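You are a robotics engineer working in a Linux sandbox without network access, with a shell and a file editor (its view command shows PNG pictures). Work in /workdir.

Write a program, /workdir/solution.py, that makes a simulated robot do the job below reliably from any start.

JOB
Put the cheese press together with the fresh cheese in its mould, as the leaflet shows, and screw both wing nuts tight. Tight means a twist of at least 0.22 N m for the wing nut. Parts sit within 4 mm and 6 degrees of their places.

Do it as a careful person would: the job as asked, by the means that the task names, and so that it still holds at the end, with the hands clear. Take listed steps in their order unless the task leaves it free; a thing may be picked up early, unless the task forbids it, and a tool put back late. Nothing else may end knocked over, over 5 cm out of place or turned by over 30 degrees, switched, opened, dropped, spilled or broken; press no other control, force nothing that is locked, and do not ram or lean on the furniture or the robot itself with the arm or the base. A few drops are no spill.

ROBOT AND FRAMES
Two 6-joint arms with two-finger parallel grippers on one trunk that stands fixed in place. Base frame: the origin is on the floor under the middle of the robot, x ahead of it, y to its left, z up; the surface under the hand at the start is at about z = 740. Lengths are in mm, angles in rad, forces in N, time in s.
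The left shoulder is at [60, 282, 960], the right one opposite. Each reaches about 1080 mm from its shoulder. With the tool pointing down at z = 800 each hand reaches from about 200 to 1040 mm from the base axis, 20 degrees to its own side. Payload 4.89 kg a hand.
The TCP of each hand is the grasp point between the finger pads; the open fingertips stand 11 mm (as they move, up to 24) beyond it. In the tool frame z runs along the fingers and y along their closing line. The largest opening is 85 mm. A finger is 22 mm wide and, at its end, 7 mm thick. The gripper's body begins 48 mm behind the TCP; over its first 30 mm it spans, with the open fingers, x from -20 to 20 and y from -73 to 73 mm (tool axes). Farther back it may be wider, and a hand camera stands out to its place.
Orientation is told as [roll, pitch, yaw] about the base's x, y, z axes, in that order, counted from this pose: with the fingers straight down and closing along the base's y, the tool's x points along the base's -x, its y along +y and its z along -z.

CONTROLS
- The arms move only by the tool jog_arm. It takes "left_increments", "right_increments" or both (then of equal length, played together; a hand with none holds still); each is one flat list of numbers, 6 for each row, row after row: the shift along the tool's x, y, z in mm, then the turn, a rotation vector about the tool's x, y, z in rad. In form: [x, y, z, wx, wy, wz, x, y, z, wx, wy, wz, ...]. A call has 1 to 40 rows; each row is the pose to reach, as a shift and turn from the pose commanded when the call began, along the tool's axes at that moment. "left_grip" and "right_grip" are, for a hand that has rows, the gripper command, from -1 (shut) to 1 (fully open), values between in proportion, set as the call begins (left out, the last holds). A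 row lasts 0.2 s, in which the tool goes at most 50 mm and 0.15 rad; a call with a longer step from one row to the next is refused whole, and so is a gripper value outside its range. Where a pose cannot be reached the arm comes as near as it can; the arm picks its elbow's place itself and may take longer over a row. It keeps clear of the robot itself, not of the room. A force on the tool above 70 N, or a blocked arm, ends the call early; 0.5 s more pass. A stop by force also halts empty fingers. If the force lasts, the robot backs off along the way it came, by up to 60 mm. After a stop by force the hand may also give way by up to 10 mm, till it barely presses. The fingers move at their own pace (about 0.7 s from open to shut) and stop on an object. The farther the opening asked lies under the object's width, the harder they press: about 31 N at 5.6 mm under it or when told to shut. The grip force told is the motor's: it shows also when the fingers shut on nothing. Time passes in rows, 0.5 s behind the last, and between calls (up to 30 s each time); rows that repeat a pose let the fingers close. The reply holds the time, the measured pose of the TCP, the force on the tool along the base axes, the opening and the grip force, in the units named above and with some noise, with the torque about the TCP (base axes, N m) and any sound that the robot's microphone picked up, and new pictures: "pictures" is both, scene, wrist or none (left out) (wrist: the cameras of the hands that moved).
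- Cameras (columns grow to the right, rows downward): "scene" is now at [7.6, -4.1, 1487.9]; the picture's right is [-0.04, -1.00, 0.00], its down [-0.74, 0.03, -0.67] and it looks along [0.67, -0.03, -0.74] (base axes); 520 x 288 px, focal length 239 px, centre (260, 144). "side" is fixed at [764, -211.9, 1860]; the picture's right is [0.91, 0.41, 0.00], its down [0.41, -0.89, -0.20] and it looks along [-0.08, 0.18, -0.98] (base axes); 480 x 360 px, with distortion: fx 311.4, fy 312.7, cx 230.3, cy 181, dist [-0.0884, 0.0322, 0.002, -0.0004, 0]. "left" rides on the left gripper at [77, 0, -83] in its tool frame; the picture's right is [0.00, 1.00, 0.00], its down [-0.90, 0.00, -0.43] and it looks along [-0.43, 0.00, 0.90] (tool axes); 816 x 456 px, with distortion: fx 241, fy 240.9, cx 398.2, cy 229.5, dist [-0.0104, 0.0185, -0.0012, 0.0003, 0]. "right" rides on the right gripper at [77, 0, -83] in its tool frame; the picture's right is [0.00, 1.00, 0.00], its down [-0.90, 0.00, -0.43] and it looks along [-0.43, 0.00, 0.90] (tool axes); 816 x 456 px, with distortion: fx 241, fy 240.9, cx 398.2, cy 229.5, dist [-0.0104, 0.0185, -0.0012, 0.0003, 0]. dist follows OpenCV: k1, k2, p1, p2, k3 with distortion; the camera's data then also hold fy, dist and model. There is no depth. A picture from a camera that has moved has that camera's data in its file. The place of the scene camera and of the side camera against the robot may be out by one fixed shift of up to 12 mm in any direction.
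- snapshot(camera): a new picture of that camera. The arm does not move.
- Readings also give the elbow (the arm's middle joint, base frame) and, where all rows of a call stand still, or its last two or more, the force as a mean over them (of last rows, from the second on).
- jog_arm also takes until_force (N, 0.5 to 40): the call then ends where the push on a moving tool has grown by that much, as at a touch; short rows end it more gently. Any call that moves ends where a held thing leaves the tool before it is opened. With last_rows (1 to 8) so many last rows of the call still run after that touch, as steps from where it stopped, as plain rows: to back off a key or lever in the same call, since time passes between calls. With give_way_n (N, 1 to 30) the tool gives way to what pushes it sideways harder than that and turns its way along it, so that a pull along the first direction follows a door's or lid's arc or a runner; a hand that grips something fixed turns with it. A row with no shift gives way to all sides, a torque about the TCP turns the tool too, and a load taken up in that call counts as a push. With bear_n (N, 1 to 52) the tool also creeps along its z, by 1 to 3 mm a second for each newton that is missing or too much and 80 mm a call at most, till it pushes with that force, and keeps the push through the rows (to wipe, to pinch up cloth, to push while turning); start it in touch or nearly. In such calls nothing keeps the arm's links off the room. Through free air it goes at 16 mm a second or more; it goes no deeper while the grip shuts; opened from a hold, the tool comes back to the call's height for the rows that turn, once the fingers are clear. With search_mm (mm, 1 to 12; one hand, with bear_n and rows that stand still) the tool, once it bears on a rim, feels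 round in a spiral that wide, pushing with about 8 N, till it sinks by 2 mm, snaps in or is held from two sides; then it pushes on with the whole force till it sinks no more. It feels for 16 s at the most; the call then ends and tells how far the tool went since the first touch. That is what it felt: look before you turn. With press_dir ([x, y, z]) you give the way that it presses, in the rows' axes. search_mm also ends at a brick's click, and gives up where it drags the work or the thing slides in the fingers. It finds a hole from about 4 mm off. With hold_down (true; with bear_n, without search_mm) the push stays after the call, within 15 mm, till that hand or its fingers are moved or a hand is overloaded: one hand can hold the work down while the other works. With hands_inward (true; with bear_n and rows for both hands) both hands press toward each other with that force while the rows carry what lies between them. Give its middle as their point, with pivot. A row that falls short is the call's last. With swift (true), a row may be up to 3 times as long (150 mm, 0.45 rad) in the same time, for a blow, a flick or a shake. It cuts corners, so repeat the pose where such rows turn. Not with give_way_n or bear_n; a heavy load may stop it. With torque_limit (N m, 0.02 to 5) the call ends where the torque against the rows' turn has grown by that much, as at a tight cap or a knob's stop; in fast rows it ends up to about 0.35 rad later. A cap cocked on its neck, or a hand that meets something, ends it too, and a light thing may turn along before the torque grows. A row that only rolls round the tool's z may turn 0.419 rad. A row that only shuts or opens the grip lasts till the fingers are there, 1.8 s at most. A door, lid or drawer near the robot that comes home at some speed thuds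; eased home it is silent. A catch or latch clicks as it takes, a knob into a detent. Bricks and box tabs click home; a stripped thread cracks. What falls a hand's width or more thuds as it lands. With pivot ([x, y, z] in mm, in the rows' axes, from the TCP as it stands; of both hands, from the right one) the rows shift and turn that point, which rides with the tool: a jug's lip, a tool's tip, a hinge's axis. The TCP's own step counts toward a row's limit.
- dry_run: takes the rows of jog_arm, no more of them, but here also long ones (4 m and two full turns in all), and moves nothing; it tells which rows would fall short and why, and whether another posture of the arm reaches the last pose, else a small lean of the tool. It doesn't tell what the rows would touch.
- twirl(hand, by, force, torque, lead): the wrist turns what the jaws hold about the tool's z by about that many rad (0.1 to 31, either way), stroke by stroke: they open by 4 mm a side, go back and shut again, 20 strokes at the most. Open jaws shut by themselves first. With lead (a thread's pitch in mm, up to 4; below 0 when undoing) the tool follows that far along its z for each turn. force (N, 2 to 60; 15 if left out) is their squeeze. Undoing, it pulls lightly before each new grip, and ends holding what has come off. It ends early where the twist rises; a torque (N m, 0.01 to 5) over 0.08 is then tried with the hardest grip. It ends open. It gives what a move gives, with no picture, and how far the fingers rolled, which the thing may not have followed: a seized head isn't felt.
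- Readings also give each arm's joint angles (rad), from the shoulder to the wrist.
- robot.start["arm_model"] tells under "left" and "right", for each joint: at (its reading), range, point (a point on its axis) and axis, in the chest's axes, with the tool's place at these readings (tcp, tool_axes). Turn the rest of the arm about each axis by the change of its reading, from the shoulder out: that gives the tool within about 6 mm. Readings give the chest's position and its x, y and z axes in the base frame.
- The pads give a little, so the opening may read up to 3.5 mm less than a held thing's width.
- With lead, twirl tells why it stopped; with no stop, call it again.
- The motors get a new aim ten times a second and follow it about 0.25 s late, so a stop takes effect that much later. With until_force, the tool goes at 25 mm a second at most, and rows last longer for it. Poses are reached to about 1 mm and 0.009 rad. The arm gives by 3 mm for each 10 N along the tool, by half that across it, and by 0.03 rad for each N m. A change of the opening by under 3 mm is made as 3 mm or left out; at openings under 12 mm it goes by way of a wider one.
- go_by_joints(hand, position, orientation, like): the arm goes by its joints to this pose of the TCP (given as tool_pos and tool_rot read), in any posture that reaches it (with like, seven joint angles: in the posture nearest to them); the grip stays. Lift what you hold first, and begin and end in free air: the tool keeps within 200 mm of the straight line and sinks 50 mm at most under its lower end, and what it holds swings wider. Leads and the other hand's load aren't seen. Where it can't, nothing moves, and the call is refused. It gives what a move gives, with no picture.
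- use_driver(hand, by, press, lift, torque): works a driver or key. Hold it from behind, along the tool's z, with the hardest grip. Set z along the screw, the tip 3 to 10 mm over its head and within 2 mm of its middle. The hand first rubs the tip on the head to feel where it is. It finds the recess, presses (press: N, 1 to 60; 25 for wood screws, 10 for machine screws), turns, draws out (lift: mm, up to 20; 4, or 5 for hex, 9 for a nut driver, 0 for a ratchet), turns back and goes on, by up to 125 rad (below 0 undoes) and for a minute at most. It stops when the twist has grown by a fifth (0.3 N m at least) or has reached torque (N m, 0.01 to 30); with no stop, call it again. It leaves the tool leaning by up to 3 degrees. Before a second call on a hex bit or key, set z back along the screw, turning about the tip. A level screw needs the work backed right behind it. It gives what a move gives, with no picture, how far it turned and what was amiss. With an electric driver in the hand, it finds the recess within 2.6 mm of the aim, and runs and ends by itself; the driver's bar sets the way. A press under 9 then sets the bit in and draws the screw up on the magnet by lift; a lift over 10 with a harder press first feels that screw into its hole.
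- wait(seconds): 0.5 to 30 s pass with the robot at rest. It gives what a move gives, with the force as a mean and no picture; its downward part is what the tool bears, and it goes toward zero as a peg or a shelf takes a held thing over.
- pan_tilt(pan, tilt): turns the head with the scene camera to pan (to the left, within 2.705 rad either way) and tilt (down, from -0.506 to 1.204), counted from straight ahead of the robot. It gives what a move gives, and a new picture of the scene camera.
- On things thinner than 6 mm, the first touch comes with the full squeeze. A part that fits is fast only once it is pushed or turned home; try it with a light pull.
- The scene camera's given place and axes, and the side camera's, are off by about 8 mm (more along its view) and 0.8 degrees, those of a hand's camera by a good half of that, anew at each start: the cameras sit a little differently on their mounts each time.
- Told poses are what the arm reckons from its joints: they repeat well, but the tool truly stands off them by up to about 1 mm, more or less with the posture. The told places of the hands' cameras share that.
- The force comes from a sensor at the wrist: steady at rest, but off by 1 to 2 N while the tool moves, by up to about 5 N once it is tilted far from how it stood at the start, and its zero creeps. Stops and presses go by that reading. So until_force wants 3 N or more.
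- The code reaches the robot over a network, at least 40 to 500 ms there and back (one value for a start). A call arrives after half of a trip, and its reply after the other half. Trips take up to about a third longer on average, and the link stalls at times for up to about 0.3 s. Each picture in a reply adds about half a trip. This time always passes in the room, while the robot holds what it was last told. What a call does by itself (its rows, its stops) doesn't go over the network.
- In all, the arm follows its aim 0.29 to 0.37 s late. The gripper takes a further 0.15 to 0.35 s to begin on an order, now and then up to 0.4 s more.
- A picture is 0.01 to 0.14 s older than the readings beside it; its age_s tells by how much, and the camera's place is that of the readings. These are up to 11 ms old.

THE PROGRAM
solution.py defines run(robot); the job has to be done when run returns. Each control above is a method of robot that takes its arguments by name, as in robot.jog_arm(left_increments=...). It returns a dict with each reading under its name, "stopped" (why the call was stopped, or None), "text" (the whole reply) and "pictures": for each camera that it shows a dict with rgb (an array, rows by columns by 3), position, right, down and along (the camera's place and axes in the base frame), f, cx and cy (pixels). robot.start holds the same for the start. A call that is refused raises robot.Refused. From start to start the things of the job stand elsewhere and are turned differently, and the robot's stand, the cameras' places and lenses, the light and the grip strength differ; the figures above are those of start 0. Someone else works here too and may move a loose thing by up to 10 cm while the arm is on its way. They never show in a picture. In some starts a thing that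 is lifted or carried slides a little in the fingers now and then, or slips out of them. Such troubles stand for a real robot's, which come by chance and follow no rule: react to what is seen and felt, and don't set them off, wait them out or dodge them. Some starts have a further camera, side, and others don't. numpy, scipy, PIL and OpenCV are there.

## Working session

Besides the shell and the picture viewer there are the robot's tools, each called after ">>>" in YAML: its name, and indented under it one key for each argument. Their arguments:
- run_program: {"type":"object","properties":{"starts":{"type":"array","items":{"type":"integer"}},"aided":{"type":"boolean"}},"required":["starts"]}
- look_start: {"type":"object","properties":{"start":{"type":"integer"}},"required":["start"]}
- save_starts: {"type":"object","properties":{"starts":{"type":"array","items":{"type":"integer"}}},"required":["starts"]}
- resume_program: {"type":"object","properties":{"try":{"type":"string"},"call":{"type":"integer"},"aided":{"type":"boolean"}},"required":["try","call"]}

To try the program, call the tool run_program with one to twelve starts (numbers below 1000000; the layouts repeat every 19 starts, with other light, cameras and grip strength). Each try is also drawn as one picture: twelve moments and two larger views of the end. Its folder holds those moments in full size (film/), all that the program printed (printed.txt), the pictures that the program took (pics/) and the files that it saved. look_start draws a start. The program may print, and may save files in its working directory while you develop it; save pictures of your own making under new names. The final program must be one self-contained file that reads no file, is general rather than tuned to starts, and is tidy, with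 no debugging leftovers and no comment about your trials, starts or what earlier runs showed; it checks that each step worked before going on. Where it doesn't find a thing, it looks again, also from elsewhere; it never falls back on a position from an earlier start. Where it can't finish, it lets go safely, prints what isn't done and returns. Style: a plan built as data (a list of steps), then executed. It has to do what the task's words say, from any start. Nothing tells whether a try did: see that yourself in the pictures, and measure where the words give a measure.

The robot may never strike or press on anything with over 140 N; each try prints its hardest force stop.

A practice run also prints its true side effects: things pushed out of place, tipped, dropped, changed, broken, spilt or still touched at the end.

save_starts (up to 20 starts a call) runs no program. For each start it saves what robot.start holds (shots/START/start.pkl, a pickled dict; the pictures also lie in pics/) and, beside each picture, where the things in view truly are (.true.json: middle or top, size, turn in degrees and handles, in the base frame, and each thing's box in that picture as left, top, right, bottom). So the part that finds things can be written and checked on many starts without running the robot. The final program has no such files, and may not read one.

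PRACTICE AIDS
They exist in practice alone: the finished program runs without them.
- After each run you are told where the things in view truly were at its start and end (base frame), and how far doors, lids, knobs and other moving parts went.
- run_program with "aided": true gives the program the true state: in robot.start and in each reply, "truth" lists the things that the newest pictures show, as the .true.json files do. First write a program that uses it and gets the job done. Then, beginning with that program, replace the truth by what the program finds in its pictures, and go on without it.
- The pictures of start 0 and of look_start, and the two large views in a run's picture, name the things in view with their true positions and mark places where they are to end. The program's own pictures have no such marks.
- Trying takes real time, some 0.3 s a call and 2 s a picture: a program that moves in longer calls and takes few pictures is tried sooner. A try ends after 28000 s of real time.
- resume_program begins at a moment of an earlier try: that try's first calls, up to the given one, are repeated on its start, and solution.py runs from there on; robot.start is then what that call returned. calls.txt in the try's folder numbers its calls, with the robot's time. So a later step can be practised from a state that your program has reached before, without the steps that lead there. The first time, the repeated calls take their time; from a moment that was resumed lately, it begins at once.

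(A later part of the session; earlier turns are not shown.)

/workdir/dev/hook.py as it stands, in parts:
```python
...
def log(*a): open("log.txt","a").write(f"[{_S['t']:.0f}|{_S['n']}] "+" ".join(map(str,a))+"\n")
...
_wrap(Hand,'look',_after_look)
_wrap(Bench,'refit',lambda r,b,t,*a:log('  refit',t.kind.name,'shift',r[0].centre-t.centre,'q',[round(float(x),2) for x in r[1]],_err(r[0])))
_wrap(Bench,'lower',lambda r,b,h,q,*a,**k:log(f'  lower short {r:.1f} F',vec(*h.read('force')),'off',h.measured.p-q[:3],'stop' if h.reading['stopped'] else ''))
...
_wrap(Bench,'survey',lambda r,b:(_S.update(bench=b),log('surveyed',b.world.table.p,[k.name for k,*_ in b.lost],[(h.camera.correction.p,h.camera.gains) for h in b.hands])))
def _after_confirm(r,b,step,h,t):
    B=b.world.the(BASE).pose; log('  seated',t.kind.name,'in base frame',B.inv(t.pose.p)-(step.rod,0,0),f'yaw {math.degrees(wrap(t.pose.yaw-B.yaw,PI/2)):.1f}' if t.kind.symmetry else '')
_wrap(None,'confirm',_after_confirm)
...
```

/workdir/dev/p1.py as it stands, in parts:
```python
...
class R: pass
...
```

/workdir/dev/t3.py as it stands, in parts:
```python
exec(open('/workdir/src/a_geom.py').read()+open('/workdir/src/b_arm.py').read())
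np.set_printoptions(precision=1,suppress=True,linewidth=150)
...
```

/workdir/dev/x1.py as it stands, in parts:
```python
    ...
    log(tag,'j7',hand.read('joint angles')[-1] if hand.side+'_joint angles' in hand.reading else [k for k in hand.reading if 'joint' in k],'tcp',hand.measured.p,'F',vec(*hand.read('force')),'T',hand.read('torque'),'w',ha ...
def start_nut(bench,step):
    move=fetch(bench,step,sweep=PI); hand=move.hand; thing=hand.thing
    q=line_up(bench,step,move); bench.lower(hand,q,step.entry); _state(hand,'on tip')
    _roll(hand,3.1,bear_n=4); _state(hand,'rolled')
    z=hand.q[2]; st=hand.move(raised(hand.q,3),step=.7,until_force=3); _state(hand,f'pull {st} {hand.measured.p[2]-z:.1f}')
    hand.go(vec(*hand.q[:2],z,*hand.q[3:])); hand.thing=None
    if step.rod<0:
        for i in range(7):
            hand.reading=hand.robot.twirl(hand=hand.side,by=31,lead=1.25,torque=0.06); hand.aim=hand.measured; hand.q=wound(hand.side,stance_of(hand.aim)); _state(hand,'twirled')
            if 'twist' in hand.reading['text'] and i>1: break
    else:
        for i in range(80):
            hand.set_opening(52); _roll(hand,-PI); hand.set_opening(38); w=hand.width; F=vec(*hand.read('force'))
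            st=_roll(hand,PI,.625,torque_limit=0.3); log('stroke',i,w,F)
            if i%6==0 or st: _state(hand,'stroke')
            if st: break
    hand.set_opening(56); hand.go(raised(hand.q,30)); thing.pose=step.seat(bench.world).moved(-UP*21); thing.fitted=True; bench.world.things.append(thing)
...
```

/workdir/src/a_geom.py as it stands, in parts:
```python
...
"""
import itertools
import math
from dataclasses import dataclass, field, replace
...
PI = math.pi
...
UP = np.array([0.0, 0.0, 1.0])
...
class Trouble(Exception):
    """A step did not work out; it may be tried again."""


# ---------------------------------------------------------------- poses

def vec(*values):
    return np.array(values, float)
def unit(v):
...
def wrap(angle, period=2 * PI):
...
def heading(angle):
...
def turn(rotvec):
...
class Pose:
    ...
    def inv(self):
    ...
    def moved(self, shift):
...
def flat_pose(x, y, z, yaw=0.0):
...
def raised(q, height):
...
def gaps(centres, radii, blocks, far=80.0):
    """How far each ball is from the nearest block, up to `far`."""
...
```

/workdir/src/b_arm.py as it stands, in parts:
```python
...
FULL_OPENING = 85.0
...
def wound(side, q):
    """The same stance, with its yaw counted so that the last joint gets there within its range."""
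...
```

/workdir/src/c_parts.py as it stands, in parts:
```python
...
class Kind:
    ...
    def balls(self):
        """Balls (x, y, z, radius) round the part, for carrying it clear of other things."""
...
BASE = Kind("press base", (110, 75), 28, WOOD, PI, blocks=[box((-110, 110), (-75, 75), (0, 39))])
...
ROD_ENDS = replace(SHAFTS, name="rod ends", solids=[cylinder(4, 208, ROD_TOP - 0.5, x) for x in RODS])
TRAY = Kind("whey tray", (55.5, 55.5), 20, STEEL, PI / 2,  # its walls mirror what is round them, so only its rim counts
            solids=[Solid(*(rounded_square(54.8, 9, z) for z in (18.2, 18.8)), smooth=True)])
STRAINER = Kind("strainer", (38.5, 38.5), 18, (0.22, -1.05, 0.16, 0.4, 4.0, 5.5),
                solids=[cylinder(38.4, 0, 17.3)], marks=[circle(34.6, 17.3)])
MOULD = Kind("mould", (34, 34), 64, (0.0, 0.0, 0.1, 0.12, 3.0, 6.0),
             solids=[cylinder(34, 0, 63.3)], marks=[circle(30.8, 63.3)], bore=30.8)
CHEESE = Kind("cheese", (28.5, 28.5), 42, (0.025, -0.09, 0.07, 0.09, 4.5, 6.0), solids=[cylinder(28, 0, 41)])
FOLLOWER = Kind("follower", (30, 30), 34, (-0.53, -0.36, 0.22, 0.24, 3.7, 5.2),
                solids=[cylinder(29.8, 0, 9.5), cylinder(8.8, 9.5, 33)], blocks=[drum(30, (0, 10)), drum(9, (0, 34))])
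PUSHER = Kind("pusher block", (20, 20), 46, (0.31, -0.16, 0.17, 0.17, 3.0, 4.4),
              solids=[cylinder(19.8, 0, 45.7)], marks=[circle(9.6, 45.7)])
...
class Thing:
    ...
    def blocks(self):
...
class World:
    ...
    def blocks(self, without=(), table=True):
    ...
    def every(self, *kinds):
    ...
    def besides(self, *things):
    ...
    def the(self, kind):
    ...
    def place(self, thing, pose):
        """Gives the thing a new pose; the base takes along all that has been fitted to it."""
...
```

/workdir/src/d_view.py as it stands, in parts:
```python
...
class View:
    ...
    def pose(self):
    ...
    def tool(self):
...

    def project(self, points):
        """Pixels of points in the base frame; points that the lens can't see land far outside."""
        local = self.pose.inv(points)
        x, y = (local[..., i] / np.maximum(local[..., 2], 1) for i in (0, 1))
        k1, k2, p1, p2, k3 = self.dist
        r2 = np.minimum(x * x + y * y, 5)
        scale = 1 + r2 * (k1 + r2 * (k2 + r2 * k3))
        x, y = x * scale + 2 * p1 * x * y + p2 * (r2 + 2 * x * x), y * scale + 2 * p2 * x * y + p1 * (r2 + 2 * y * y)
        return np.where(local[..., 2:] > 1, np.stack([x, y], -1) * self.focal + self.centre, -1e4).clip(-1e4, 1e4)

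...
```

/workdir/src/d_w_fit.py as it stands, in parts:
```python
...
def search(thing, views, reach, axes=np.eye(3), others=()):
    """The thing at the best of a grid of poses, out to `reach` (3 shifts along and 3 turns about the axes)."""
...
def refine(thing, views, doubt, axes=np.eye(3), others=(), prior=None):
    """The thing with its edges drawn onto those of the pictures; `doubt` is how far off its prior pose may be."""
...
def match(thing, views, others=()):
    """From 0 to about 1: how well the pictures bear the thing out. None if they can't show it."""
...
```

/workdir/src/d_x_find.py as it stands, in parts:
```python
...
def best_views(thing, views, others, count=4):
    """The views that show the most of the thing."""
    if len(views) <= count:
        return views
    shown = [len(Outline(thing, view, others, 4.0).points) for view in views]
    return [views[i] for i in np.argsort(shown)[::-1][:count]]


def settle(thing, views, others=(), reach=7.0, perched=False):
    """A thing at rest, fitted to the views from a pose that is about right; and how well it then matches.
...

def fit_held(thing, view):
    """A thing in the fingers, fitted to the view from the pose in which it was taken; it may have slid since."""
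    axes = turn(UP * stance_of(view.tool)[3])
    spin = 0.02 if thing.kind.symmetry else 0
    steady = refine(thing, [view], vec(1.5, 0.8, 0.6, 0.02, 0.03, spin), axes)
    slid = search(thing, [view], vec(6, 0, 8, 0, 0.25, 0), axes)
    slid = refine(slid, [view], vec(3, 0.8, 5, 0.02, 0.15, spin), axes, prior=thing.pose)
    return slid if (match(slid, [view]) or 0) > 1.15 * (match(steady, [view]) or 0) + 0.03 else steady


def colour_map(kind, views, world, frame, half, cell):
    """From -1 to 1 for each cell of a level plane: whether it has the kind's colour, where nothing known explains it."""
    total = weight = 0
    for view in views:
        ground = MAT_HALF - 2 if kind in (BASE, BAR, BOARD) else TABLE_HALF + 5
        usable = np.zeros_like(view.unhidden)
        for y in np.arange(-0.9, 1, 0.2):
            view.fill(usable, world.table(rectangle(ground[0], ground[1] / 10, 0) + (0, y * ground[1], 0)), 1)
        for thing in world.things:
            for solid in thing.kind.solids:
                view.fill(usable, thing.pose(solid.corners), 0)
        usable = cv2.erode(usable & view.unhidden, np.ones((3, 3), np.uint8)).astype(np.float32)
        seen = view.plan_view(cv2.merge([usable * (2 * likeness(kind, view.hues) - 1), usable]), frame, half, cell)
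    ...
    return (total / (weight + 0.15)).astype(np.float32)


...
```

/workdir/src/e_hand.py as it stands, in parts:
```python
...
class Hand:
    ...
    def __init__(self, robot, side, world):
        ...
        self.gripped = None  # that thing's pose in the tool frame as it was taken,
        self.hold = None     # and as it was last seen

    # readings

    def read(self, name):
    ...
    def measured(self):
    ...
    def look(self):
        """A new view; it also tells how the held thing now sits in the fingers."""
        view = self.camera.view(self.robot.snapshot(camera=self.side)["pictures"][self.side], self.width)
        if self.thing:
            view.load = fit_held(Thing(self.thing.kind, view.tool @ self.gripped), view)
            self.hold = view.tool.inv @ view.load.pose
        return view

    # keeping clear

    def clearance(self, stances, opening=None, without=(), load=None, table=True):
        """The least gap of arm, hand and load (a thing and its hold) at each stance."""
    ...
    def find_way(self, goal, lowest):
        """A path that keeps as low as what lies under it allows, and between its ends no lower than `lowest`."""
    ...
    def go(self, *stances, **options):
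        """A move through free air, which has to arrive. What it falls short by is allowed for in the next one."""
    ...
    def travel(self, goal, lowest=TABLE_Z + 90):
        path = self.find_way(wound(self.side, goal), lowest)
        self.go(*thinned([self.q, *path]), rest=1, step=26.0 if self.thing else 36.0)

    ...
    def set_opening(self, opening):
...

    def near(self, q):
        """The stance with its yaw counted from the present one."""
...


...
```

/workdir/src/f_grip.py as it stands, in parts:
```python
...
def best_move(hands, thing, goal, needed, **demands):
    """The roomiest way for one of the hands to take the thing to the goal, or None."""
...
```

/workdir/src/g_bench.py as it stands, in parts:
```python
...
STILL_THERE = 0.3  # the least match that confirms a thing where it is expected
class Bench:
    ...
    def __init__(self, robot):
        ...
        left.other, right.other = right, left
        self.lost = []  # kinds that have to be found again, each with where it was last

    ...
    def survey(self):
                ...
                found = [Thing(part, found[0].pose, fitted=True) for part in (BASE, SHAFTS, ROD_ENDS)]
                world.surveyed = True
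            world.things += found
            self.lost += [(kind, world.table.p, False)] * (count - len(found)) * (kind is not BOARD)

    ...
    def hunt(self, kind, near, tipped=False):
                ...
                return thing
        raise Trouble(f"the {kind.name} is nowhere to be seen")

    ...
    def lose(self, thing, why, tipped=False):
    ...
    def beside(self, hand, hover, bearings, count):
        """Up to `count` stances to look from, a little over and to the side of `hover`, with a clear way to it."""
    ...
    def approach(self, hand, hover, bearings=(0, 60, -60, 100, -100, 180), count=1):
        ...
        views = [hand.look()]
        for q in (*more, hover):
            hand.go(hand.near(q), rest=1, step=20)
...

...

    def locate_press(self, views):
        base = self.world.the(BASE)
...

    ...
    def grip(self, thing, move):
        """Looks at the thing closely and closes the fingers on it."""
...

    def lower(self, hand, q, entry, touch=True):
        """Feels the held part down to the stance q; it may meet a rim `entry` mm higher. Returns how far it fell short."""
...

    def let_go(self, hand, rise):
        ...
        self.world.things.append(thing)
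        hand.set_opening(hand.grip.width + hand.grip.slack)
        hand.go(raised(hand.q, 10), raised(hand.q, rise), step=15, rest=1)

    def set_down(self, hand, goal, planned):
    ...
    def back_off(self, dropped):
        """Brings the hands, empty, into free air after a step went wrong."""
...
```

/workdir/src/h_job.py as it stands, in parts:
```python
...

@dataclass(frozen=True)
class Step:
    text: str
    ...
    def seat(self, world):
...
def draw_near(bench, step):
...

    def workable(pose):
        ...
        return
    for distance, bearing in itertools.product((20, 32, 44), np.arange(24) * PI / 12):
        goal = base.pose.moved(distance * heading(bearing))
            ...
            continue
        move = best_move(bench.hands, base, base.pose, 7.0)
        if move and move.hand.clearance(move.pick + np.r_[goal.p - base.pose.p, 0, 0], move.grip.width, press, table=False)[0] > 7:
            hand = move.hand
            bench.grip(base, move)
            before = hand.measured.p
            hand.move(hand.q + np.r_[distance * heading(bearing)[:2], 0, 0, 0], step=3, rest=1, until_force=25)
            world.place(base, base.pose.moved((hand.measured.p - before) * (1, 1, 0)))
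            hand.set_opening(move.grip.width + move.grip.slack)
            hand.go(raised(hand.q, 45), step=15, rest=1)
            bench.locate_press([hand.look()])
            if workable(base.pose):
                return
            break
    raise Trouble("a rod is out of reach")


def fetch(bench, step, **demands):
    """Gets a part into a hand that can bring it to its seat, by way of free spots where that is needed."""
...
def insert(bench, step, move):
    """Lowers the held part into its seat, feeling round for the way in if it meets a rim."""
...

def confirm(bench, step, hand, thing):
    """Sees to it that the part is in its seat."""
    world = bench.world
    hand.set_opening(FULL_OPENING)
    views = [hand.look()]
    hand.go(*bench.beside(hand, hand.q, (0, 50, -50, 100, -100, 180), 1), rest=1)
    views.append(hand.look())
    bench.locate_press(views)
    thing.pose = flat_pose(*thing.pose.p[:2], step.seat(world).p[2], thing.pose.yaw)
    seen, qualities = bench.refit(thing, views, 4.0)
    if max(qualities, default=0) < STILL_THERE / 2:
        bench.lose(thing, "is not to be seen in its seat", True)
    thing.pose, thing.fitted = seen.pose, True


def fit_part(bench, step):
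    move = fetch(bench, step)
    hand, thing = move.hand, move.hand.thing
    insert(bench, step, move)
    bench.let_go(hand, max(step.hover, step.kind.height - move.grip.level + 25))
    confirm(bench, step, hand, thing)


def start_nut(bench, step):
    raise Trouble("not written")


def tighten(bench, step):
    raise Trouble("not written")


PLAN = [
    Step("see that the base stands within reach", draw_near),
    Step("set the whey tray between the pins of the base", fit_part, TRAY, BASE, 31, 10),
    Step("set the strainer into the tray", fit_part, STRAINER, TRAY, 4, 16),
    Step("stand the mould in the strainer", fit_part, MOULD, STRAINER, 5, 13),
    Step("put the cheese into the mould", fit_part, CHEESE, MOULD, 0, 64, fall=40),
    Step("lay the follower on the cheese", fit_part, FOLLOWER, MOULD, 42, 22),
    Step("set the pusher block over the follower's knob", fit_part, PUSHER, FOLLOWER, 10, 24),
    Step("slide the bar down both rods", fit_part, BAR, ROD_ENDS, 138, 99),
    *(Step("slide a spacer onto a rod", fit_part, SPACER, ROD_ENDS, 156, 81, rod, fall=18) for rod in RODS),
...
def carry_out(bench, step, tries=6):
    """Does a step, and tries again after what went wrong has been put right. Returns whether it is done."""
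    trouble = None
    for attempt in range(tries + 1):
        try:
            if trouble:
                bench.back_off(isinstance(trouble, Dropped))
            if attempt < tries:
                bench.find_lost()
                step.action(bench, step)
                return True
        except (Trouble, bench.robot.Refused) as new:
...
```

```bash
cd /workdir; cat > dev/ed.py <<'E'
def sub(f,a,b):
    f='/workdir/'+f; s=open(f).read(); assert s.count(a)==1,(f,s.count(a),a); open(f,'w').write(s.replace(a,b))
def between(f,a,b,new):
    f='/workdir/'+f; s=open(f).read(); i=s.index(a); j=s.index(b,i) if b else len(s); open(f,'w').write(s[:i]+new+s[j:])
E
cd dev; python - <<'E'
from ed import *
sub('src/a_geom.py','import itertools\n','import copy\nimport itertools\n')
sub('src/d_view.py','''    def project(self, points):''','''    def in_tool_frame(self):
        """The same picture as if the tool stood at the origin."""
        view = copy.copy(self)
        view.told = self.camera.mount
        return view

    def project(self, points):''')
between('src/d_x_find.py','def fit_held','def colour_map','''def fit_held(thing, views, axes):
    """A thing in the fingers, fitted to the views from the pose in which it was taken; it may have slid since."""
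    spin = 0.02 if thing.kind.symmetry else 0
    steady = refine(thing, views, vec(1.5, 0.8, 0.6, 0.02, 0.03, spin), axes)
    slid = search(thing, views, vec(6, 0, 8, 0, 0.25, 0), axes)
    slid = refine(slid, views, vec(3, 0.8, 5, 0.02, 0.15, spin), axes, prior=thing.pose)
    return slid if (match(slid, views) or 0) > 1.15 * (match(steady, views) or 0) + 0.03 else steady


''')
between('src/e_hand.py','        if self.thing:\n            view.load','        return view\n','''        if self.thing:
            self.glimpses = self.glimpses[-2:] + [view.in_tool_frame()]
            level = view.tool.R.T @ turn(UP * self.q[3])
            self.hold = fit_held(Thing(self.thing.kind, self.gripped), self.glimpses, level).pose
            view.load = Thing(self.thing.kind, view.tool @ self.hold)
''')
sub('src/e_hand.py','''        self.hold = None     # and as it was last seen
''','''        self.hold = None     # and as it was last seen
        self.glimpses = []   # the views of it since the last long move
''')
sub('src/e_hand.py','''        path = self.find_way(wound(self.side, goal), lowest)
''','''        path, self.glimpses = self.find_way(wound(self.side, goal), lowest), []
''')
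between('src/g_bench.py','        for q in (*more, hover):','    def locate_press','''        for way in [(hover, q) for q in more] + [(hover,)]:
            hand.go(*map(hand.near, way), rest=1, step=24)
            views.append(hand.look())
        return views

    def refit(self, thing, views, reach=5.0, perched=False):
        """Fits a known thing to new views. Returns it as seen, and its match in each view that can show it."""
        others = self.world.besides(thing, *self.world.every(ROD_ENDS))
        seen, _ = settle(thing, views, others, reach, perched)
        return seen, [quality for quality in (match(seen, [view], others) for view in views) if quality is not None]

''')
sub('src/g_bench.py','''    def lower(self, hand''','''    def slide(self, thing, move, shift, force):
        """Pushes a thing along on what it stands on."""
        hand = move.hand
        self.grip(thing, move)
        before = hand.measured.p
        hand.move(hand.q + np.r_[shift[:2], 0, 0, 0], step=np.clip(np.linalg.norm(shift) / 8, 0.6, 3), rest=2, until_force=force)
        self.world.place(thing, thing.pose.moved((hand.measured.p - before) * (1, 1, 0)))
        hand.release(move.grip, 45)

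    def lower(self, hand''')
sub('src/g_bench.py','''        hand.set_opening(hand.grip.width + hand.grip.slack)
        hand.go(raised(hand.q, 10), raised(hand.q, rise), step=15, rest=1)
''','''        hand.release(hand.grip, rise)
''')
sub('src/e_hand.py','''    def near(self, q):''','''    def release(self, grip, rise):
        self.set_opening(grip.width + grip.slack)
        self.go(raised(self.q, 10), raised(self.q, rise), step=15, rest=1)

    def near(self, q):''')
sub('src/g_bench.py','''                world.surveyed = True
''','''                world.surveyed, self.base_stood = True, found[0].pose
''')
sub('src/g_bench.py','''        self.lost = []  # kinds''','''        self.base_stood = None
        self.lost = []  # kinds''')
sub('src/g_bench.py','''        raise Trouble(f"the {kind.name} is nowhere to be seen")''','''        raise Hopeless(f"the {kind.name} is nowhere to be seen")''')
sub('src/a_geom.py','''    """A step did not work out; it may be tried again."""
''','''    """A step did not work out; it may be tried again."""


class Hopeless(Trouble):
    """Trying again would not help."""
''')
between('src/h_job.py','    for distance, bearing in itertools.product((20, 32, 44)','def fetch','''    move = best_move(bench.hands, base, base.pose, 7.0)
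    for distance, bearing in itertools.product((22, 32, 42), np.arange(24) * PI / 12) if move else ():
        goal = bench.base_stood.moved(distance * heading(bearing))
        shift = goal.p - base.pose.p
        if (gaps(goal(balls[:, :3]), balls[:, 3], world.blocks(press, table=False)).min() > 4
                and move.hand.clearance(move.pick + np.r_[shift[:2], 0, 0, 0], move.grip.width, press, table=False)[0] > 7
                and all(workable(goal.moved(heading(bearing + side) * -6)) for side in (-1, 1)) and workable(goal)):
            bench.slide(base, move, shift, 25)
            bench.locate_press([move.hand.look()])
            if workable(base.pose):
                return
            break
    raise Trouble("a rod is out of reach")


''')
between('src/h_job.py','def confirm','def start_nut','''def confirm(bench, step, hand, thing):
    """Looks whether the part that was let go lies in its seat. Returns how far it is off the middle of its place."""
    world, hover = bench.world, hand.q
    thing.pose, thing.fitted = flat_pose(*thing.pose.p[:2], step.seat(world).p[2], thing.pose.yaw), True
    hand.set_opening(FULL_OPENING)
    views = [hand.look()]
    for q in bench.beside(hand, hover, (0, 100, -100, 50, -50, 180), 3):
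        hand.go(hover, q, rest=1)
        views.append(hand.look())
        bench.locate_press(views)
        seen, qualities = bench.refit(thing, views, 3.0 if step.rod else 7.0, perched=True)
        if sum(quality > STILL_THERE for quality in qualities) > 1:
            break
    if max(qualities, default=0) < STILL_THERE / 2:
        bench.lose(thing, "is not to be seen in its seat", True)
    off = seen.centre - step.kind.middle - vec(*world.the(BASE).pose((step.rod, 0, 0))[:2], step.seat(world).p[2])
    if step.kind in STACK and (off[2] > 2.5 + 2 * (step.kind is CHEESE) or seen.pose.lean > STACK[step.kind]):
        thing.pose, thing.fitted = seen.pose, False
        raise Trouble(f"the {step.kind.name} has not gone home")
    thing.pose = flat_pose(*(seen.centre - step.kind.middle), seen.pose.yaw)
    return off * (1, 1, 0)


def fit_part(bench, step):
    world, move = bench.world, fetch(bench, step)
    hand, thing = move.hand, move.hand.thing
    insert(bench, step, move)
    bench.let_go(hand, max(step.hover, step.kind.height - move.grip.level + 25))
    off = confirm(bench, step, hand, thing)
    for _ in range(2):
        if step.kind not in STACK or np.linalg.norm(off) < 2.4:
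            break
        pushed, shift = thing, -off
        if step.kind is CHEESE:  # it is out of the fingers' reach, so the mould has to push it
            pushed = world.the(MOULD)
            shift = world.the(BASE).pose.p - pushed.pose.p - 1.4 * unit(off)
        move = best_move(bench.hands, pushed, pushed.pose, 2.0)
        if move:
            bench.slide(pushed, move, shift, 4)
            off = confirm(bench, step, move.hand, thing)


''')
sub('src/h_job.py','''@dataclass(frozen=True)
class Step:''','''STACK = {TRAY: 0.045, STRAINER: 0.06, MOULD: 0.05, CHEESE: 0.17, FOLLOWER: 0.1, PUSHER: 0.09}  # and how far each may seem to lean


@dataclass(frozen=True)
class Step:''')
sub('src/h_job.py','''    trouble = None
    for attempt in range(tries + 1):
        try:
            if trouble:
                bench.back_off(isinstance(trouble, Dropped))
            if attempt < tries:
''','''    trouble = None
    for attempt in range(tries + 1):
        try:
            if trouble:
                bench.back_off(isinstance(trouble, Dropped))
            if isinstance(trouble, Hopeless):
                break
            if attempt < tries:
''')
sub('dev/hook.py',"""def _after_confirm(r,b,step,h,t):
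    B=b.world.the(BASE).pose; log('  seated',t.kind.name,'in base frame',B.inv(t.pose.p)-(step.rod,0,0),f'yaw {math.degrees(wrap(t.pose.yaw-B.yaw,PI/2)):.1f}' if t.kind.symmetry else '')""",
"""def _after_confirm(r,b,step,h,t):
    B=b.world.the(BASE).pose; log('  seated',t.kind.name,'off',r,'z',round(t.pose.p[2]-B.p[2],1),f'yaw {math.degrees(wrap(t.pose.yaw-B.yaw,PI/2)):.1f}' if t.kind.symmetry else '')""")
sub('dev/hook.py',"lambda r,b,t,*a:log('  refit'","lambda r,b,t,*a,**k:log('  refit'")
E
cd ..; dev/mk.sh dev/hook.py dev/x1.py; cat dev/fake.py | head -30; cat dev/p1.py | head -30
```

```text
"""kinematic stand-in robot for checking motion code offline"""
import sys; sys.path.insert(0,'/workdir/dev')
import numpy as np, tr, time
from scipy.spatial.transform import Rotation as Rot
R0=np.diag([-1.,1,-1])
class Fake:
    class Refused(Exception): pass
    def __init__(s,n):
        s.start=tr.start(n); s.r=dict(s.start); s.n=n; s.calls=0
        s.P={h:(np.array(s.r[h+'_tool_pos']),Rot.from_euler('xyz',s.r[h+'_tool_rot']).as_matrix()@R0) for h in('left','right')}
    def jog_arm(s,**k):
        s.calls+=1; r=dict(s.r)
        for h in s.P:
            if h+'_increments' not in k: continue
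            rows=np.reshape(k[h+'_increments'],(-1,6)); assert 1<=len(rows)<=40
            a=np.vstack([np.zeros(6),rows]); assert np.linalg.norm(np.diff(a[:,:3],axis=0),axis=1).max()<=50
            Q=Rot.from_rotvec(a[:,3:]); d=(Q[:-1].inv()*Q[1:]).as_rotvec(); assert ((np.linalg.norm(d,axis=1)<=.15)|(np.linalg.norm(d[:,:2],axis=1)<.01)).all()
            p,R=s.P[h]; s.P[h]=p,R=p+R@rows[-1,:3],R@Q[-1].as_matrix()
            r[h+'_tool_pos']=p; r[h+'_tool_rot']=Rot.from_matrix(R@R0).as_euler('xyz'); r['time_s']=round(r['time_s']+.2*len(rows)+.8,1)
            if h+'_grip' in k: r[h+'_gripper_width']=(k[h+'_grip']+1)*42.5
        s.r=r; return r
    def snapshot(s,camera): return dict(pictures=s.start['pictures'],truth=tr.truth(s.n))
if __name__=='__main__':
    g={}; exec(open('/workdir/solution.py').read().replace("from dataclasses","__name__='__main__'\nfrom dataclasses"),g)
    for n in map(int,sys.argv[1:]):
        f=Fake(n); t=time.time(); g['run'](f); print('== layout',n,'calls',f.calls,'sim',f.r['time_s'],'cpu',round(time.time()-t))
"""offline: can every step be planned in every layout?"""
from L import *
import tr
T=pickle.load(open('/workdir/dev/tables.pkl','rb'))
class R: pass
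for n in map(int,sys.argv[1:]):
    r=R(); r.start=tr.start(n); b=Bench(r); W=b.world; W.table=find_table([View(p) for p in r.start['pictures'].values()]); W.surveyed=True
    th=[]
    for t in tr.truth(n):
        if t['name'] in NAMES: th.append(Thing(*tpose(t)))
    if n in SETS or n+19 in SETS:
        w=pickle.load(open(f'world{n if n in SETS else n+19}.pkl','rb')); lp=Pose(w[0],w[1]).inv@Pose(*w[2][0][1:]); 
    else: lp=flat_pose(15,-295,0)
    W.things=[Thing(LEAFLET,W.table@lp)]+th; base=W.the(BASE); base.fitted=True; W.things+=[Thing(k,base.pose,True) for k in(SHAFTS,ROD_ENDS)]
    for h in b.hands:
        places = np.array([(x, y * h.outward, 1130, 0, 0) for x in (360, 420) for y in range(430, 229, -50)], float); h.home=places[h.clearance(places).clip(max=30).argmax()]
    line=f'{n} base {base.pose.p[:2]} {len(th)}|'; t0=time.time()
    p0=base.pose.p; b.grip=lambda t,m: (setattr(m.hand,'q',m.pick),print('grip',m.hand.side,m.pick)); b.locate_press=lambda v:0
    for h in b.hands:
        h.move=(lambda h: lambda q,**k: h.reading.update({h.side+'_tool_pos':h.measured.p+(q-h.q)[:3]}))(h); h.set_opening=h.go=h.look=lambda *a,**k:0
    try: draw_near(b,0); line=f'{n} shift {base.pose.p-p0} |'
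    except Trouble as e: print(n,e)
    for s in PLAN[1:-1]:
        line+=' '+s.kind.name[:3]
        for _ in range(4):
            goal=s.goal(W); loose=[t for t in W.every(s.kind) if not t.fitted]
            if not loose: line+='?'; W.things.append(Thing(s.kind,s.seat(W),True)); break
            t=min(loose,key=lambda thing: np.linalg.norm(thing.centre - goal.p) - 1000 * (not lies(thing.pose)))
            sw=PI if s.kind is NUT else 0; m=plan_move(b.hands,t,goal,7,sweep=sw,headroom=s.hover+6)
            if not m: line+='!'; m=plan_move(b.hands,t,goal,2,sweep=sw,headroom=s.hover+6)
```

>>> run_program:
  starts: [39,41,43,45]
  aided: true

```text
start 39: the program ran to its end; ended at 2057 s after 867 calls; force stops 0; side effects: none; picture: runs/022_start39/film.png
truly, at the start (base frame, mm): cheese press base middle [565.0, -25.0, 858.0], turned 93.0 degrees; whey tray middle [762.0, -98.0, 750.0], turned -121.0 degrees; mould strainer middle [566.0, 162.0, 749.0], turned -2.0 degrees; cheese mould middle [684.0, 314.0, 772.0], turned -100.0 degrees; fresh cheese middle [694.0, 37.0, 761.0], turned -96.0 degrees; press follower middle [812.0, 223.0, 757.0], turned -131.0 degrees; pusher block middle [644.0, -234.0, 763.0], turned -79.0 degrees; press bar middle [499.0, -309.0, 749.0], turned -89.0 degrees; spring spacer middle [568.0, -294.0, 747.0], turned 85.0 degrees; press spring middle [654.0, -516.0, 759.0], turned -128.0 degrees; brass collar middle [638.0, -376.0, 744.0], turned 143.0 degrees; spring spacer middle [644.0, -174.0, 747.0], turned 168.0 degrees; press spring middle [657.0, -578.0, 759.0], turned -30.0 degrees; brass collar middle [617.0, -463.0, 744.0], turned 101.0 degrees; wing nut middle [554.0, -487.0, 749.0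], turned -46.0 degrees; wing nut middle [510.0, -566.0, 749.0], turned -165.0 degrees
truly, at the end (base frame, mm): cheese press base middle [605.0, 7.0, 858.0], turned 79.0 degrees; whey tray middle [605.0, 7.0, 781.0], turned -100.0 degrees; mould strainer middle [605.0, 8.0, 784.0], turned -30.0 degrees; cheese mould middle [605.0, 9.0, 812.0], turned -130.0 degrees; fresh cheese middle [603.0, 10.0, 801.0], turned -140.0 degrees; press follower middle [605.0, 9.0, 839.0], turned -143.0 degrees; pusher block middle [605.0, 10.0, 855.0], turned -78.0 degrees; press bar middle [605.0, 7.0, 888.0], turned -101.0 degrees; spring spacer middle [621.0, 90.0, 910.0], turned 15.0 degrees; press spring middle [589.0, -78.0, 923.0], turned -51.0 degrees; brass collar middle [590.0, -77.0, 947.0], turned 130.0 degrees; spring spacer middle [590.0, -77.0, 897.0], turned 152.0 degrees; press spring middle [622.0, 91.0, 936.0], turned -49.0 degrees; brass collar middle [621.0, 90.0, 959.0], turned 102.0 degrees; wing nut middle [589.0, -77.0, 963.0], turned 154.0 degrees; wing nut middle [569.0, 99.0, 783.0], turned 138.0 degrees
[288]   trouble: no clear way there
[359]   trouble: the pusher block is no longer where it was seen
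[823]   trouble: the wing nut is no longer where it was seen
[2050] The press is put together and both wing nuts are tight.

start 41: the program ran to its end; ended at 1056 s after 553 calls; force stops 1, the hardest at 91 N; side effects: none; picture: runs/022_start41/film.png
truly, at the start (base frame, mm): cheese press base middle [651.0, 33.0, 858.0], turned -84.0 degrees; whey tray middle [556.0, 285.0, 750.0], turned 67.0 degrees; mould strainer middle [534.0, 438.0, 749.0], turned -177.0 degrees; cheese mould middle [834.0, 292.0, 772.0], turned -24.0 degrees; fresh cheese middle [804.0, -33.0, 761.0], turned -129.0 degrees; press follower middle [720.0, 389.0, 757.0], turned -16.0 degrees; pusher block middle [591.0, -242.0, 763.0], turned 70.0 degrees; press bar middle [496.0, -245.0, 749.0], turned -91.0 degrees; spring spacer middle [494.0, -427.0, 747.0], turned 19.0 degrees; press spring middle [567.0, -384.0, 759.0], turned 10.0 degrees; brass collar middle [489.0, -37.0, 744.0], turned -152.0 degrees; spring spacer middle [642.0, -312.0, 747.0], turned 152.0 degrees; press spring middle [568.0, -439.0, 759.0], turned 41.0 degrees; brass collar middle [571.0, -338.0, 744.0], turned 78.0 degrees; wing nut middle [578.0, -169.0, 749.0], turned 173.0 degrees; wing nut middle [647.0, -168.0, 749.0], turned -134.0 degrees
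truly, at the end (base frame, mm): cheese press base middle [714.0, -37.0, 858.0], turned -85.0 degrees; whey tray middle [715.0, -38.0, 781.0], turned 5.0 degrees; mould strainer middle [717.0, -38.0, 784.0], turned 176.0 degrees; cheese mould middle [719.0, -37.0, 813.0], turned -94.0 degrees; fresh cheese middle [718.0, -38.0, 801.0], turned -119.0 degrees; press follower middle [720.0, -36.0, 839.0], turned -22.0 degrees; pusher block middle [720.0, -36.0, 855.0], turned 63.0 degrees; press bar middle [714.0, -38.0, 887.0], turned -84.0 degrees; spring spacer middle [706.0, 47.0, 903.0], turned 88.0 degrees; press spring middle [723.0, -120.0, 929.0], turned 22.0 degrees; brass collar middle [722.0, -121.0, 952.0], turned -107.0 degrees; spring spacer middle [722.0, -122.0, 903.0], turned 148.0 degrees; press spring middle [707.0, 49.0, 928.0], turned 90.0 degrees; brass collar middle [706.0, 47.0, 951.0], turned 60.0 degrees; wing nut middle [498.0, -177.0, 752.0], turned 90.0 degrees; wing nut middle [580.0, -298.0, 750.0], turned -89.0 degrees
[125]   trouble: the strainer is no longer where it was seen
[870]   trouble: the right arm did not get there (None)
[871]   trouble: the right arm did not get there (None)
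[933]   trouble: can't make out the rod ends
[984]   trouble: can't make out the rod ends
[988]   trouble: the left arm did not get there (stopped in row 6 (left hand): the force on the tool passed its limit at 91 N (the readings are from after the stop); the commanded pose is now the measured one)
[1037]   trouble: can't make out the rod ends
[1051] Not done: screw a wing nut down a rod; screw a wing nut down a rod; tighten both wing nuts.

start 43: the program ran to its end; ended at 1827 s after 879 calls; force stops 0; side effects: none; picture: runs/022_start43/film.png
truly, at the start (base frame, mm): cheese press base middle [755.0, -35.0, 858.0], turned 91.0 degrees; whey tray middle [548.0, 94.0, 750.0], turned -115.0 degrees; mould strainer middle [528.0, 339.0, 749.0], turned -105.0 degrees; cheese mould middle [677.0, 280.0, 772.0], turned 122.0 degrees; fresh cheese middle [695.0, 165.0, 771.0], turned -92.0 degrees; press follower middle [794.0, 286.0, 757.0], turned -141.0 degrees; pusher block middle [482.0, -497.0, 763.0], turned 68.0 degrees; press bar middle [506.0, -115.0, 749.0], turned 86.0 degrees; spring spacer middle [616.0, -487.0, 747.0], turned 135.0 degrees; press spring middle [551.0, -587.0, 759.0], turned -111.0 degrees; brass collar middle [523.0, -368.0, 744.0], turned 116.0 degrees; spring spacer middle [599.0, -41.0, 747.0], turned -175.0 degrees; press spring middle [489.0, -287.0, 759.0], turned -166.0 degrees; brass collar middle [656.0, -199.0, 744.0], turned 90.0 degrees; wing nut middle [604.0, -395.0, 749.0], turned 72.0 degrees; wing nut middle [609.0, -195.0, 749.0], turned -95.0 degrees
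truly, at the end (base frame, mm): cheese press base middle [755.0, -35.0, 858.0], turned 91.0 degrees; whey tray middle [754.0, -36.0, 781.0], turned -89.0 degrees; mould strainer middle [754.0, -36.0, 784.0], turned -104.0 degrees; cheese mould middle [755.0, -37.0, 812.0], turned 121.0 degrees; fresh cheese middle [755.0, -35.0, 801.0], turned -92.0 degrees; press follower middle [756.0, -37.0, 839.0], turned -141.0 degrees; pusher block middle [756.0, -37.0, 855.0], turned -7.0 degrees; press bar middle [755.0, -35.0, 887.0], turned 91.0 degrees; spring spacer middle [753.0, 49.0, 903.0], turned 135.0 degrees; press spring middle [754.0, 48.0, 929.0], turned -71.0 degrees; brass collar middle [754.0, 49.0, 952.0], turned 119.0 degrees; spring spacer middle [757.0, -121.0, 903.0], turned -172.0 degrees; press spring middle [756.0, -120.0, 929.0], turned -165.0 degrees; brass collar middle [757.0, -121.0, 952.0], turned 92.0 degrees; wing nut middle [466.0, 165.0, 750.0], turned -9.0 degrees; wing nut middle [757.0, -120.0, 973.0], turned 161.0 degrees
[408]   trouble: it has slipped out of the fingers
[615]   trouble: the spring is no longer where it was seen
[958]   trouble: the wing nut is no longer where it was seen
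[1820] The press is put together and both wing nuts are tight.

start 45: the program ran to its end; ended at 980 s after 511 calls; force stops 2, the hardest at 112 N; side effects: cp nut0 is still touched; picture: runs/022_start45/film.png
truly, at the start (base frame, mm): cheese press base middle [715.0, -174.0, 858.0], turned 164.0 degrees; whey tray middle [535.0, 36.0, 750.0], turned -127.0 degrees; mould strainer middle [577.0, 214.0, 749.0], turned 129.0 degrees; cheese mould middle [707.0, 169.0, 772.0], turned -114.0 degrees; fresh cheese middle [783.0, 71.0, 761.0], turned 17.0 degrees; press follower middle [768.0, 274.0, 757.0], turned 141.0 degrees; pusher block middle [493.0, -139.0, 763.0], turned 162.0 degrees; press bar middle [480.0, -443.0, 749.0], turned -89.0 degrees; spring spacer middle [543.0, -396.0, 747.0], turned -46.0 degrees; press spring middle [506.0, -706.0, 759.0], turned 85.0 degrees; brass collar middle [535.0, -584.0, 744.0], turned -120.0 degrees; spring spacer middle [485.0, -624.0, 747.0], turned 163.0 degrees; press spring middle [568.0, -308.0, 759.0], turned 35.0 degrees; brass collar middle [623.0, -557.0, 744.0], turned 64.0 degrees; wing nut middle [508.0, -223.0, 749.0], turned 118.0 degrees; wing nut middle [628.0, -641.0, 749.0], turned 99.0 degrees
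truly, at the end (base frame, mm): cheese press base middle [733.0, -220.0, 858.0], turned 163.0 degrees; whey tray middle [734.0, -220.0, 781.0], turned -107.0 degrees; mould strainer middle [736.0, -221.0, 784.0], turned 129.0 degrees; cheese mould middle [737.0, -221.0, 812.0], turned -121.0 degrees; fresh cheese middle [735.0, -220.0, 801.0], turned 18.0 degrees; press follower middle [737.0, -220.0, 838.0], turned 6.0 degrees; pusher block middle [738.0, -220.0, 855.0], turned 163.0 degrees; press bar middle [733.0, -220.0, 887.0], turned -17.0 degrees; spring spacer middle [814.0, -245.0, 910.0], turned -39.0 degrees; press spring middle [652.0, -197.0, 922.0], turned 46.0 degrees; brass collar middle [652.0, -195.0, 945.0], turned 51.0 degrees; spring spacer middle [651.0, -196.0, 896.0], turned 140.0 degrees; press spring middle [813.0, -246.0, 936.0], turned 46.0 degrees; brass collar middle [814.0, -244.0, 959.0], turned 135.0 degrees; wing nut middle [364.0, -435.0, 1118.0], turned 91.0 degrees; wing nut middle [628.0, -641.0, 749.0], turned 99.0 degrees
[831]   trouble: can't make out the rod ends
[878]   trouble: can't make out the rod ends
[916]   trouble: can't make out the rod ends
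[966]   trouble: the right arm did not get there (None)
[967]   trouble: the right arm did not get there (None)
[971]   trouble: the right arm did not get there (stopped in row 9 (right hand): the force on the tool passed its limit at 107 N (the readings are from after the stop); the commanded pose is now the measured one)
[974]   trouble: the right arm did not get there (stopped in row 6 (right hand): the force on the tool passed its limit at 112 N (the readings are from after the stop); the commanded pose is now the measured one)
[974] Not done: screw a wing nut down a rod; screw a wing nut down a rod; tighten both wing nuts.
Traceback (most recent call last):
  File "solution.py", line 1724, in run
    try: _run(_Robot(robot))
         ~~~~^^^^^^^^^^^^^^^
  File "solution.py", line 1669, in run
    hand.park()
    ~~~~~~~~~^^
  File "solution.py", line 1043, in park
    self.travel(self.home)
    ~~~~~~~~~~~^^^^^^^^^^^
  File "solution.py", line 1036, in travel
    self.go(*thinned([self.q, *path]), rest=1, step=26.0 if self.thing else 36.0)
    ~~~~~~~^^^^^^^^^^^^^^^^^^^^^^^^^^^^^^^^^^^^^^^^^^^^^^^^^^^^^^^^^^^^^^^^^^^^^^
  File "solution.py", line 1031, in go
    raise Trouble(f"the {self.side} arm did not get there ({stopped})")
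<run_path>.Trouble: the right arm did not get there (None)
```

```bash
cd /workdir; for s in 39 43; do echo == $s; grep -nE 'screw a wing' runs/022_start$s/log.txt; done; sed -n '/screw a wing/,$p' runs/022_start39/log.txt | grep -vE "\] stroke [0-9]|torque_limit" | cut -c1-400 | sed -n '1,48p'
```

```text
== 39
182:[789|405] 15. screw a wing nut down a rod
218:[1209|488] 16. screw a wing nut down a rod
== 43
183:[770|425] 15. screw a wing nut down a rod
206:[918|473] 16. screw a wing nut down a rod
[789|405] 15. screw a wing nut down a rod
[799|410]   refit wing nut shift [0.5 0.5 1.3] q [0.8, 0.61] err [-0.3 -0.2  1.4] tilt 88.8/90 dyaw -30.6
[805|413]   gripped wing nut right w 43.2 f 34.6 at [ 551.  -489.7  764.6    0.8    0. ] place [ 554.4 -455.6  762.8   -0.     0. ] merit -5
[809|416]   held wing nut shift [-0.8 -0.8 -0.1] turn [ 0.  -0.9 -0.2] q 0.62 err [-0.4 -0.4  1. ] tilt 90.5/91 dyaw 12.4 w 43.2
[814|418]   lower short 1.7 F [-0.1 -0.3  1.3] off [ 0.4 -0.2  1.7] stop
[823|425]   refit wing nut shift [ 0.4 -3.3 -0. ] q [0.18, 0.19] err [-0.2 -1.8  0.5] tilt 91.0/90 dyaw -14.7
[823|425]   trouble: the wing nut is no longer where it was seen
[841|434]   hunted wing nut [ 559.6 -459.3  749.6] err [-0.4 -1.3 -0.4] tilt 89.5/90 dyaw 2.5
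[852|440]   refit wing nut shift [ 0.1 -0.4  0.8] q [0.6, 0.56] err [-0.3 -1.7  0.5] tilt 89.5/90 dyaw 1.2
[857|443]   gripped wing nut right w 43.2 f 36.7 at [ 546.8 -459.8  766.6    0.    -0.7] place [ 569.8 -444.2  764.4    0.8    0.9] merit -18
[864|446]   held wing nut shift [ 0.2 -0.7  0.1] turn [-0.  -0.1 -0.1] q 0.45 err [-0.2 -0.4  1. ] tilt 0.6/2 dyaw -0.6 w 43.2
[868|448]   lower short 2.2 F [0.  0.3 1.6] off [-0.4 -0.6  2.2] stop
[878|455]   refit wing nut shift [-1.8 -0.7  0.6] q [0.59, 0.51] err [-0.9 -0.9 -0.1] tilt 0.0/0 dyaw -0.6
[883|458]   gripped wing nut right w 43.2 f 36.3 at [ 556.1 -456.9  768.9    0.5    0. ] place [ 569.2 -114.  1005.1    0.5    0. ] merit 1
[890|461]   held wing nut shift [-1.1 -0.9 -0.1] turn [ 0.2  0.7 -0.1] q 0.75 err [-0.4 -0.8  0.1] tilt 0.6/0 dyaw -0.0 w 43.2
[893|463]   held wing nut shift [-1.1 -1.  -0.1] turn [ 0.2  1.  -0.2] q 0.73 err [-0.5 -1.3  0.3] tilt 1.0/0 dyaw 0.1 w 43.2
[895|465]   held wing nut shift [-1.1 -1.  -0.1] turn [ 0.2  1.2 -0.2] q 0.76 err [-0.1 -0.6  0.4] tilt 0.9/0 dyaw 0.1 w 43.2
[895|465]   refit press base shift [0.2 0.6 0. ] q [1.0, 0.89, 0.98] err [-0.1 -0.6  1.4] tilt 1.7/0 dyaw 0.2
[895|465]   refit rod ends shift [-0.3  0.1 -0. ] q [0.94, 0.64, 0.86] err [-0.2 -0.4  0.3] tilt 3.0/0 dyaw 0.2
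[900|468]   lower short -3.1 F [-0.5 -0.1  1.4] off [ 0.5  0.3 -3.1] 
[900|469] on tip j7 -0.209 tcp [ 568.1 -113.1 1001.3] F [-0.5 -0.1  1.4] T [0.01, -0.08, 0.03] w 43.2 [('base', [563.0, -28.0, 858.0], 94.0, 0), (' bar', [563.0, -28.0, 887.0], -86.0, 0), ('llar', [570.0, -112.0, 952.0], 149.0, 0), ('llar', [557.0, 57.0, 952.0], 99.0, 0), (' nut', [569.0, -112.0, 985.0], -60.0, 1)]
[905|470]    > jog_arm {'bear_n': 4} pos [ 568.5 -112.6  991.7] F [3.4 2.  0.3] T [0.06, -0.11, 0.02] w 43.2  
[905|471] rolled j7 2.897 tcp [ 568.5 -112.6  991.7] F [3.4 2.  0.3] T [0.06, -0.11, 0.02] w 43.2 [('base', [563.0, -28.0, 859.0], 94.0, 0), (' bar', [562.0, -28.0, 887.0], -86.0, 0), ('llar', [569.0, -112.0, 952.0], 149.0, 0), ('llar', [556.0, 57.0, 952.0], 99.0, 0), (' nut', [568.0, -113.0, 975.0], 123.0, 1)]
[907|473] pull None 2.2 j7 2.896 tcp [ 568.8 -113.1  993.9] F [ 2.3  3.1 -0.9] T [0.06, -0.18, 0.02] w 43.2 [('base', [563.0, -28.0, 859.0], 94.0, 0), (' bar', [563.0, -28.0, 887.0], -86.0, 0), ('llar', [569.0, -112.0, 952.0], 149.0, 0), ('llar', [556.0, 57.0, 952.0], 99.0, 0), (' nut', [569.0, -113.0, 977.0], 123.0, 1)]
[967|475]    > twirl {'hand': 'right', 'by': 31, 'lead': 1.25, 'torque': 0.06} pos [ 568.1 -113.8  988.9] F [-0.3  0.1  0.8] T [-0.01, -0.07, 0.03] w 63.5  fingers rolled: 12.392 strokes: 5
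[967|476] twirled j7 2.717 tcp [ 568.1 -113.8  988.9] F [-0.3  0.1  0.8] T [-0.01, -0.07, 0.03] w 63.5 [('base', [563.0, -29.0, 858.0], 94.0, 0), (' bar', [563.0, -29.0, 887.0], -86.0, 0), ('llar', [569.0, -113.0, 952.0], 148.0, 0), ('llar', [557.0, 56.0, 952.0], 99.0, 0), (' nut', [569.0, -114.0, 971.0], 133.0, 0)]
[1040|477]    > twirl {'hand': 'right', 'by': 31, 'lead': 1.25, 'torque': 0.06} pos [ 568.7 -113.6  988.1] F [-0.7 -0.3  0.6] T [0.05, -0.11, 0.04] w 63.5  fingers rolled: 15.708 strokes: 6
[1040|478] twirled j7 2.717 tcp [ 568.7 -113.6  988.1] F [-0.7 -0.3  0.6] T [0.05, -0.11, 0.04] w 63.5 [('base', [563.0, -29.0, 858.0], 94.0, 0), (' bar', [563.0, -29.0, 887.0], -86.0, 0), ('llar', [569.0, -113.0, 952.0], 148.0, 0), ('llar', [557.0, 56.0, 952.0], 99.0, 0), (' nut', [569.0, -114.0, 968.0], -48.0, 0)]
[1100|479]    > twirl {'hand': 'right', 'by': 31, 'lead': 1.25, 'torque': 0.06} pos [ 568.5 -113.8  987.8] F [-0.2 -0.1  0.5] T [0.01, -0.05, 0.02] w 64.0  fingers rolled: 12.566 strokes: 5
[1100|480] twirled j7 2.714 tcp [ 568.5 -113.8  987.8] F [-0.2 -0.1  0.5] T [0.01, -0.05, 0.02] w 64.0 [('base', [563.0, -29.0, 858.0], 94.0, 0), (' bar', [563.0, -29.0, 887.0], -86.0, 2), ('llar', [569.0, -114.0, 949.0], 148.0, 2), ('llar', [558.0, 55.0, 955.0], 98.0, 2), (' nut', [569.0, -114.0, 966.0], -48.0, 0)]
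[1161|481]    > twirl {'hand': 'right', 'by': 31, 'lead': 1.25, 'torque': 0.06} pos [ 568.5 -113.8  987.1] F [0.3 0.2 0.3] T [-0.03, 0.02, 0.02] w 64.0  fingers rolled: 12.566 strokes: 5
[1161|482] twirled j7 2.705 tcp [ 568.5 -113.8  987.1] F [0.3 0.2 0.3] T [-0.03, 0.02, 0.02] w 64.0 [('base', [563.0, -29.0, 858.0], 94.0, 0), (' bar', [563.0, -29.0, 888.0], -86.0, 4), ('llar', [569.0, -114.0, 947.0], 144.0, 0), ('llar', [557.0, 55.0, 959.0], 98.0, 2), (' nut', [569.0, -114.0, 963.0], -47.0, 0)]
[1194|483]    > twirl {'hand': 'right', 'by': 31, 'lead': 1.25, 'torque': 0.06} pos [ 567.5 -113.2  986.8] F [-0.6 -0.1  1. ] T [0.01, -0.01, 0.02] w 18.8 the grip shut on nothing fingers rolled: 2.234 strokes: 2
[1194|484] twirled j7 1.044 tcp [ 567.5 -113.2  986.8] F [-0.6 -0.1  1. ] T [0.01, -0.01, 0.02] w 18.8 [('base', [587.0, -30.0, 858.0], 77.0, 0), (' bar', [587.0, -30.0, 888.0], -103.0, 5), ('llar', [568.0, -113.0, 947.0], 125.0, 0), ('llar', [606.0, 52.0, 960.0], 81.0, 3), (' nut', [567.0, -113.0, 963.0], 148.0, 0)]
[1207|485]    > twirl {'hand': 'right', 'by': 31, 'lead': 1.25, 'torque': 0.06} pos [ 567.5 -113.2  986.9] F [-0.4 -0.1  0.1] T [0.01, -0.08, 0.03] w 28.5 the twist at the wrist rose to the torque asked for fingers rolled: 0.0 strokes: 2
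[1207|486] twirled j7 1.08 tcp [ 567.5 -113.2  986.9] F [-0.4 -0.1  0.1] T [0.01, -0.08, 0.03] w 28.5 [('base', [587.0, -30.0, 858.0], 77.0, 0), (' bar', [586.0, -30.0, 888.0], -103.0, 5), ('llar', [568.0, -113.0, 947.0], 125.0, 0), ('llar', [606.0, 52.0, 960.0], 81.0, 3), (' nut', [567.0, -113.0, 963.0], 152.0, 0)]
[1209|488] 16. screw a wing nut down a rod
[1219|493]   refit wing nut shift [0.9 1.  1. ] q [0.7, 0.72] err [-0.8 -1.3  1.1] tilt 90.0/90 dyaw -1.8
[1224|496]   gripped wing nut right w 43.2 f 34.6 at [ 505.6 -553.1  764.8    1.8    0.9] place [ 568.8 -465.1  766.    -2.4   -0.7] merit -18
[1235|500]   held wing nut shift [ 0.2 -1.  -0. ] turn [ 0.2  0.5 -0.2] q 0.72 err [-0.5 -1.7  1.1] tilt 0.3/1 dyaw -0.7 w 43.2
[1240|502]   lower short 0.8 F [0.3 0.4 0.1] off [-0.  -0.2  0.8] stop
[1253|510]   refit wing nut shift [-0.3 -1.8  0.6] q [0.63, 0.47] err [-0.9 -1.5 -0. ] tilt 0.0/0 dyaw -1.8
[1259|513]   gripped wing nut right w 43.2 f 36.0 at [ 558.1 -477.5  768.9    0.8    0. ] place [ 556.6   57.  1004.9    0.8    0. ] merit 0
[1270|517]   held wing nut shift [-0.9 -0.7 -0.1] turn [ 0.3  0.3 -0.1] q 0.69 err [-0.8 -1.   0.4] tilt 0.4/0 dyaw -1.7 w 43.2
[1272|519]   held wing nut shift [-1.  -0.8 -0. ] turn [ 0.5  0.5 -0.1] q 0.63 err [-0.7 -0.4  0.6] tilt 0.8/0 dyaw -1.6 w 43.2
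[1274|521]   held wing nut shift [-1.1 -0.9  0.1] turn [ 0.7  0.6 -0.1] q 0.60 err [-1.  -0.7  0.5] tilt 0.9/0 dyaw -1.6 w 43.2
[1274|521]   refit press base shift [ 4.6  4.4 -0.1] q [0.13, 0.07, 0.09] err [-19.5   5.9   1.4] tilt 3.0/0 dyaw 14.8
[1274|521]   refit rod ends shift [1.6 0.6 0.5] q [0.02, 0.25, 0.16] err [-22.6   2.2   0.8] tilt 3.0/0 dyaw 14.3
```

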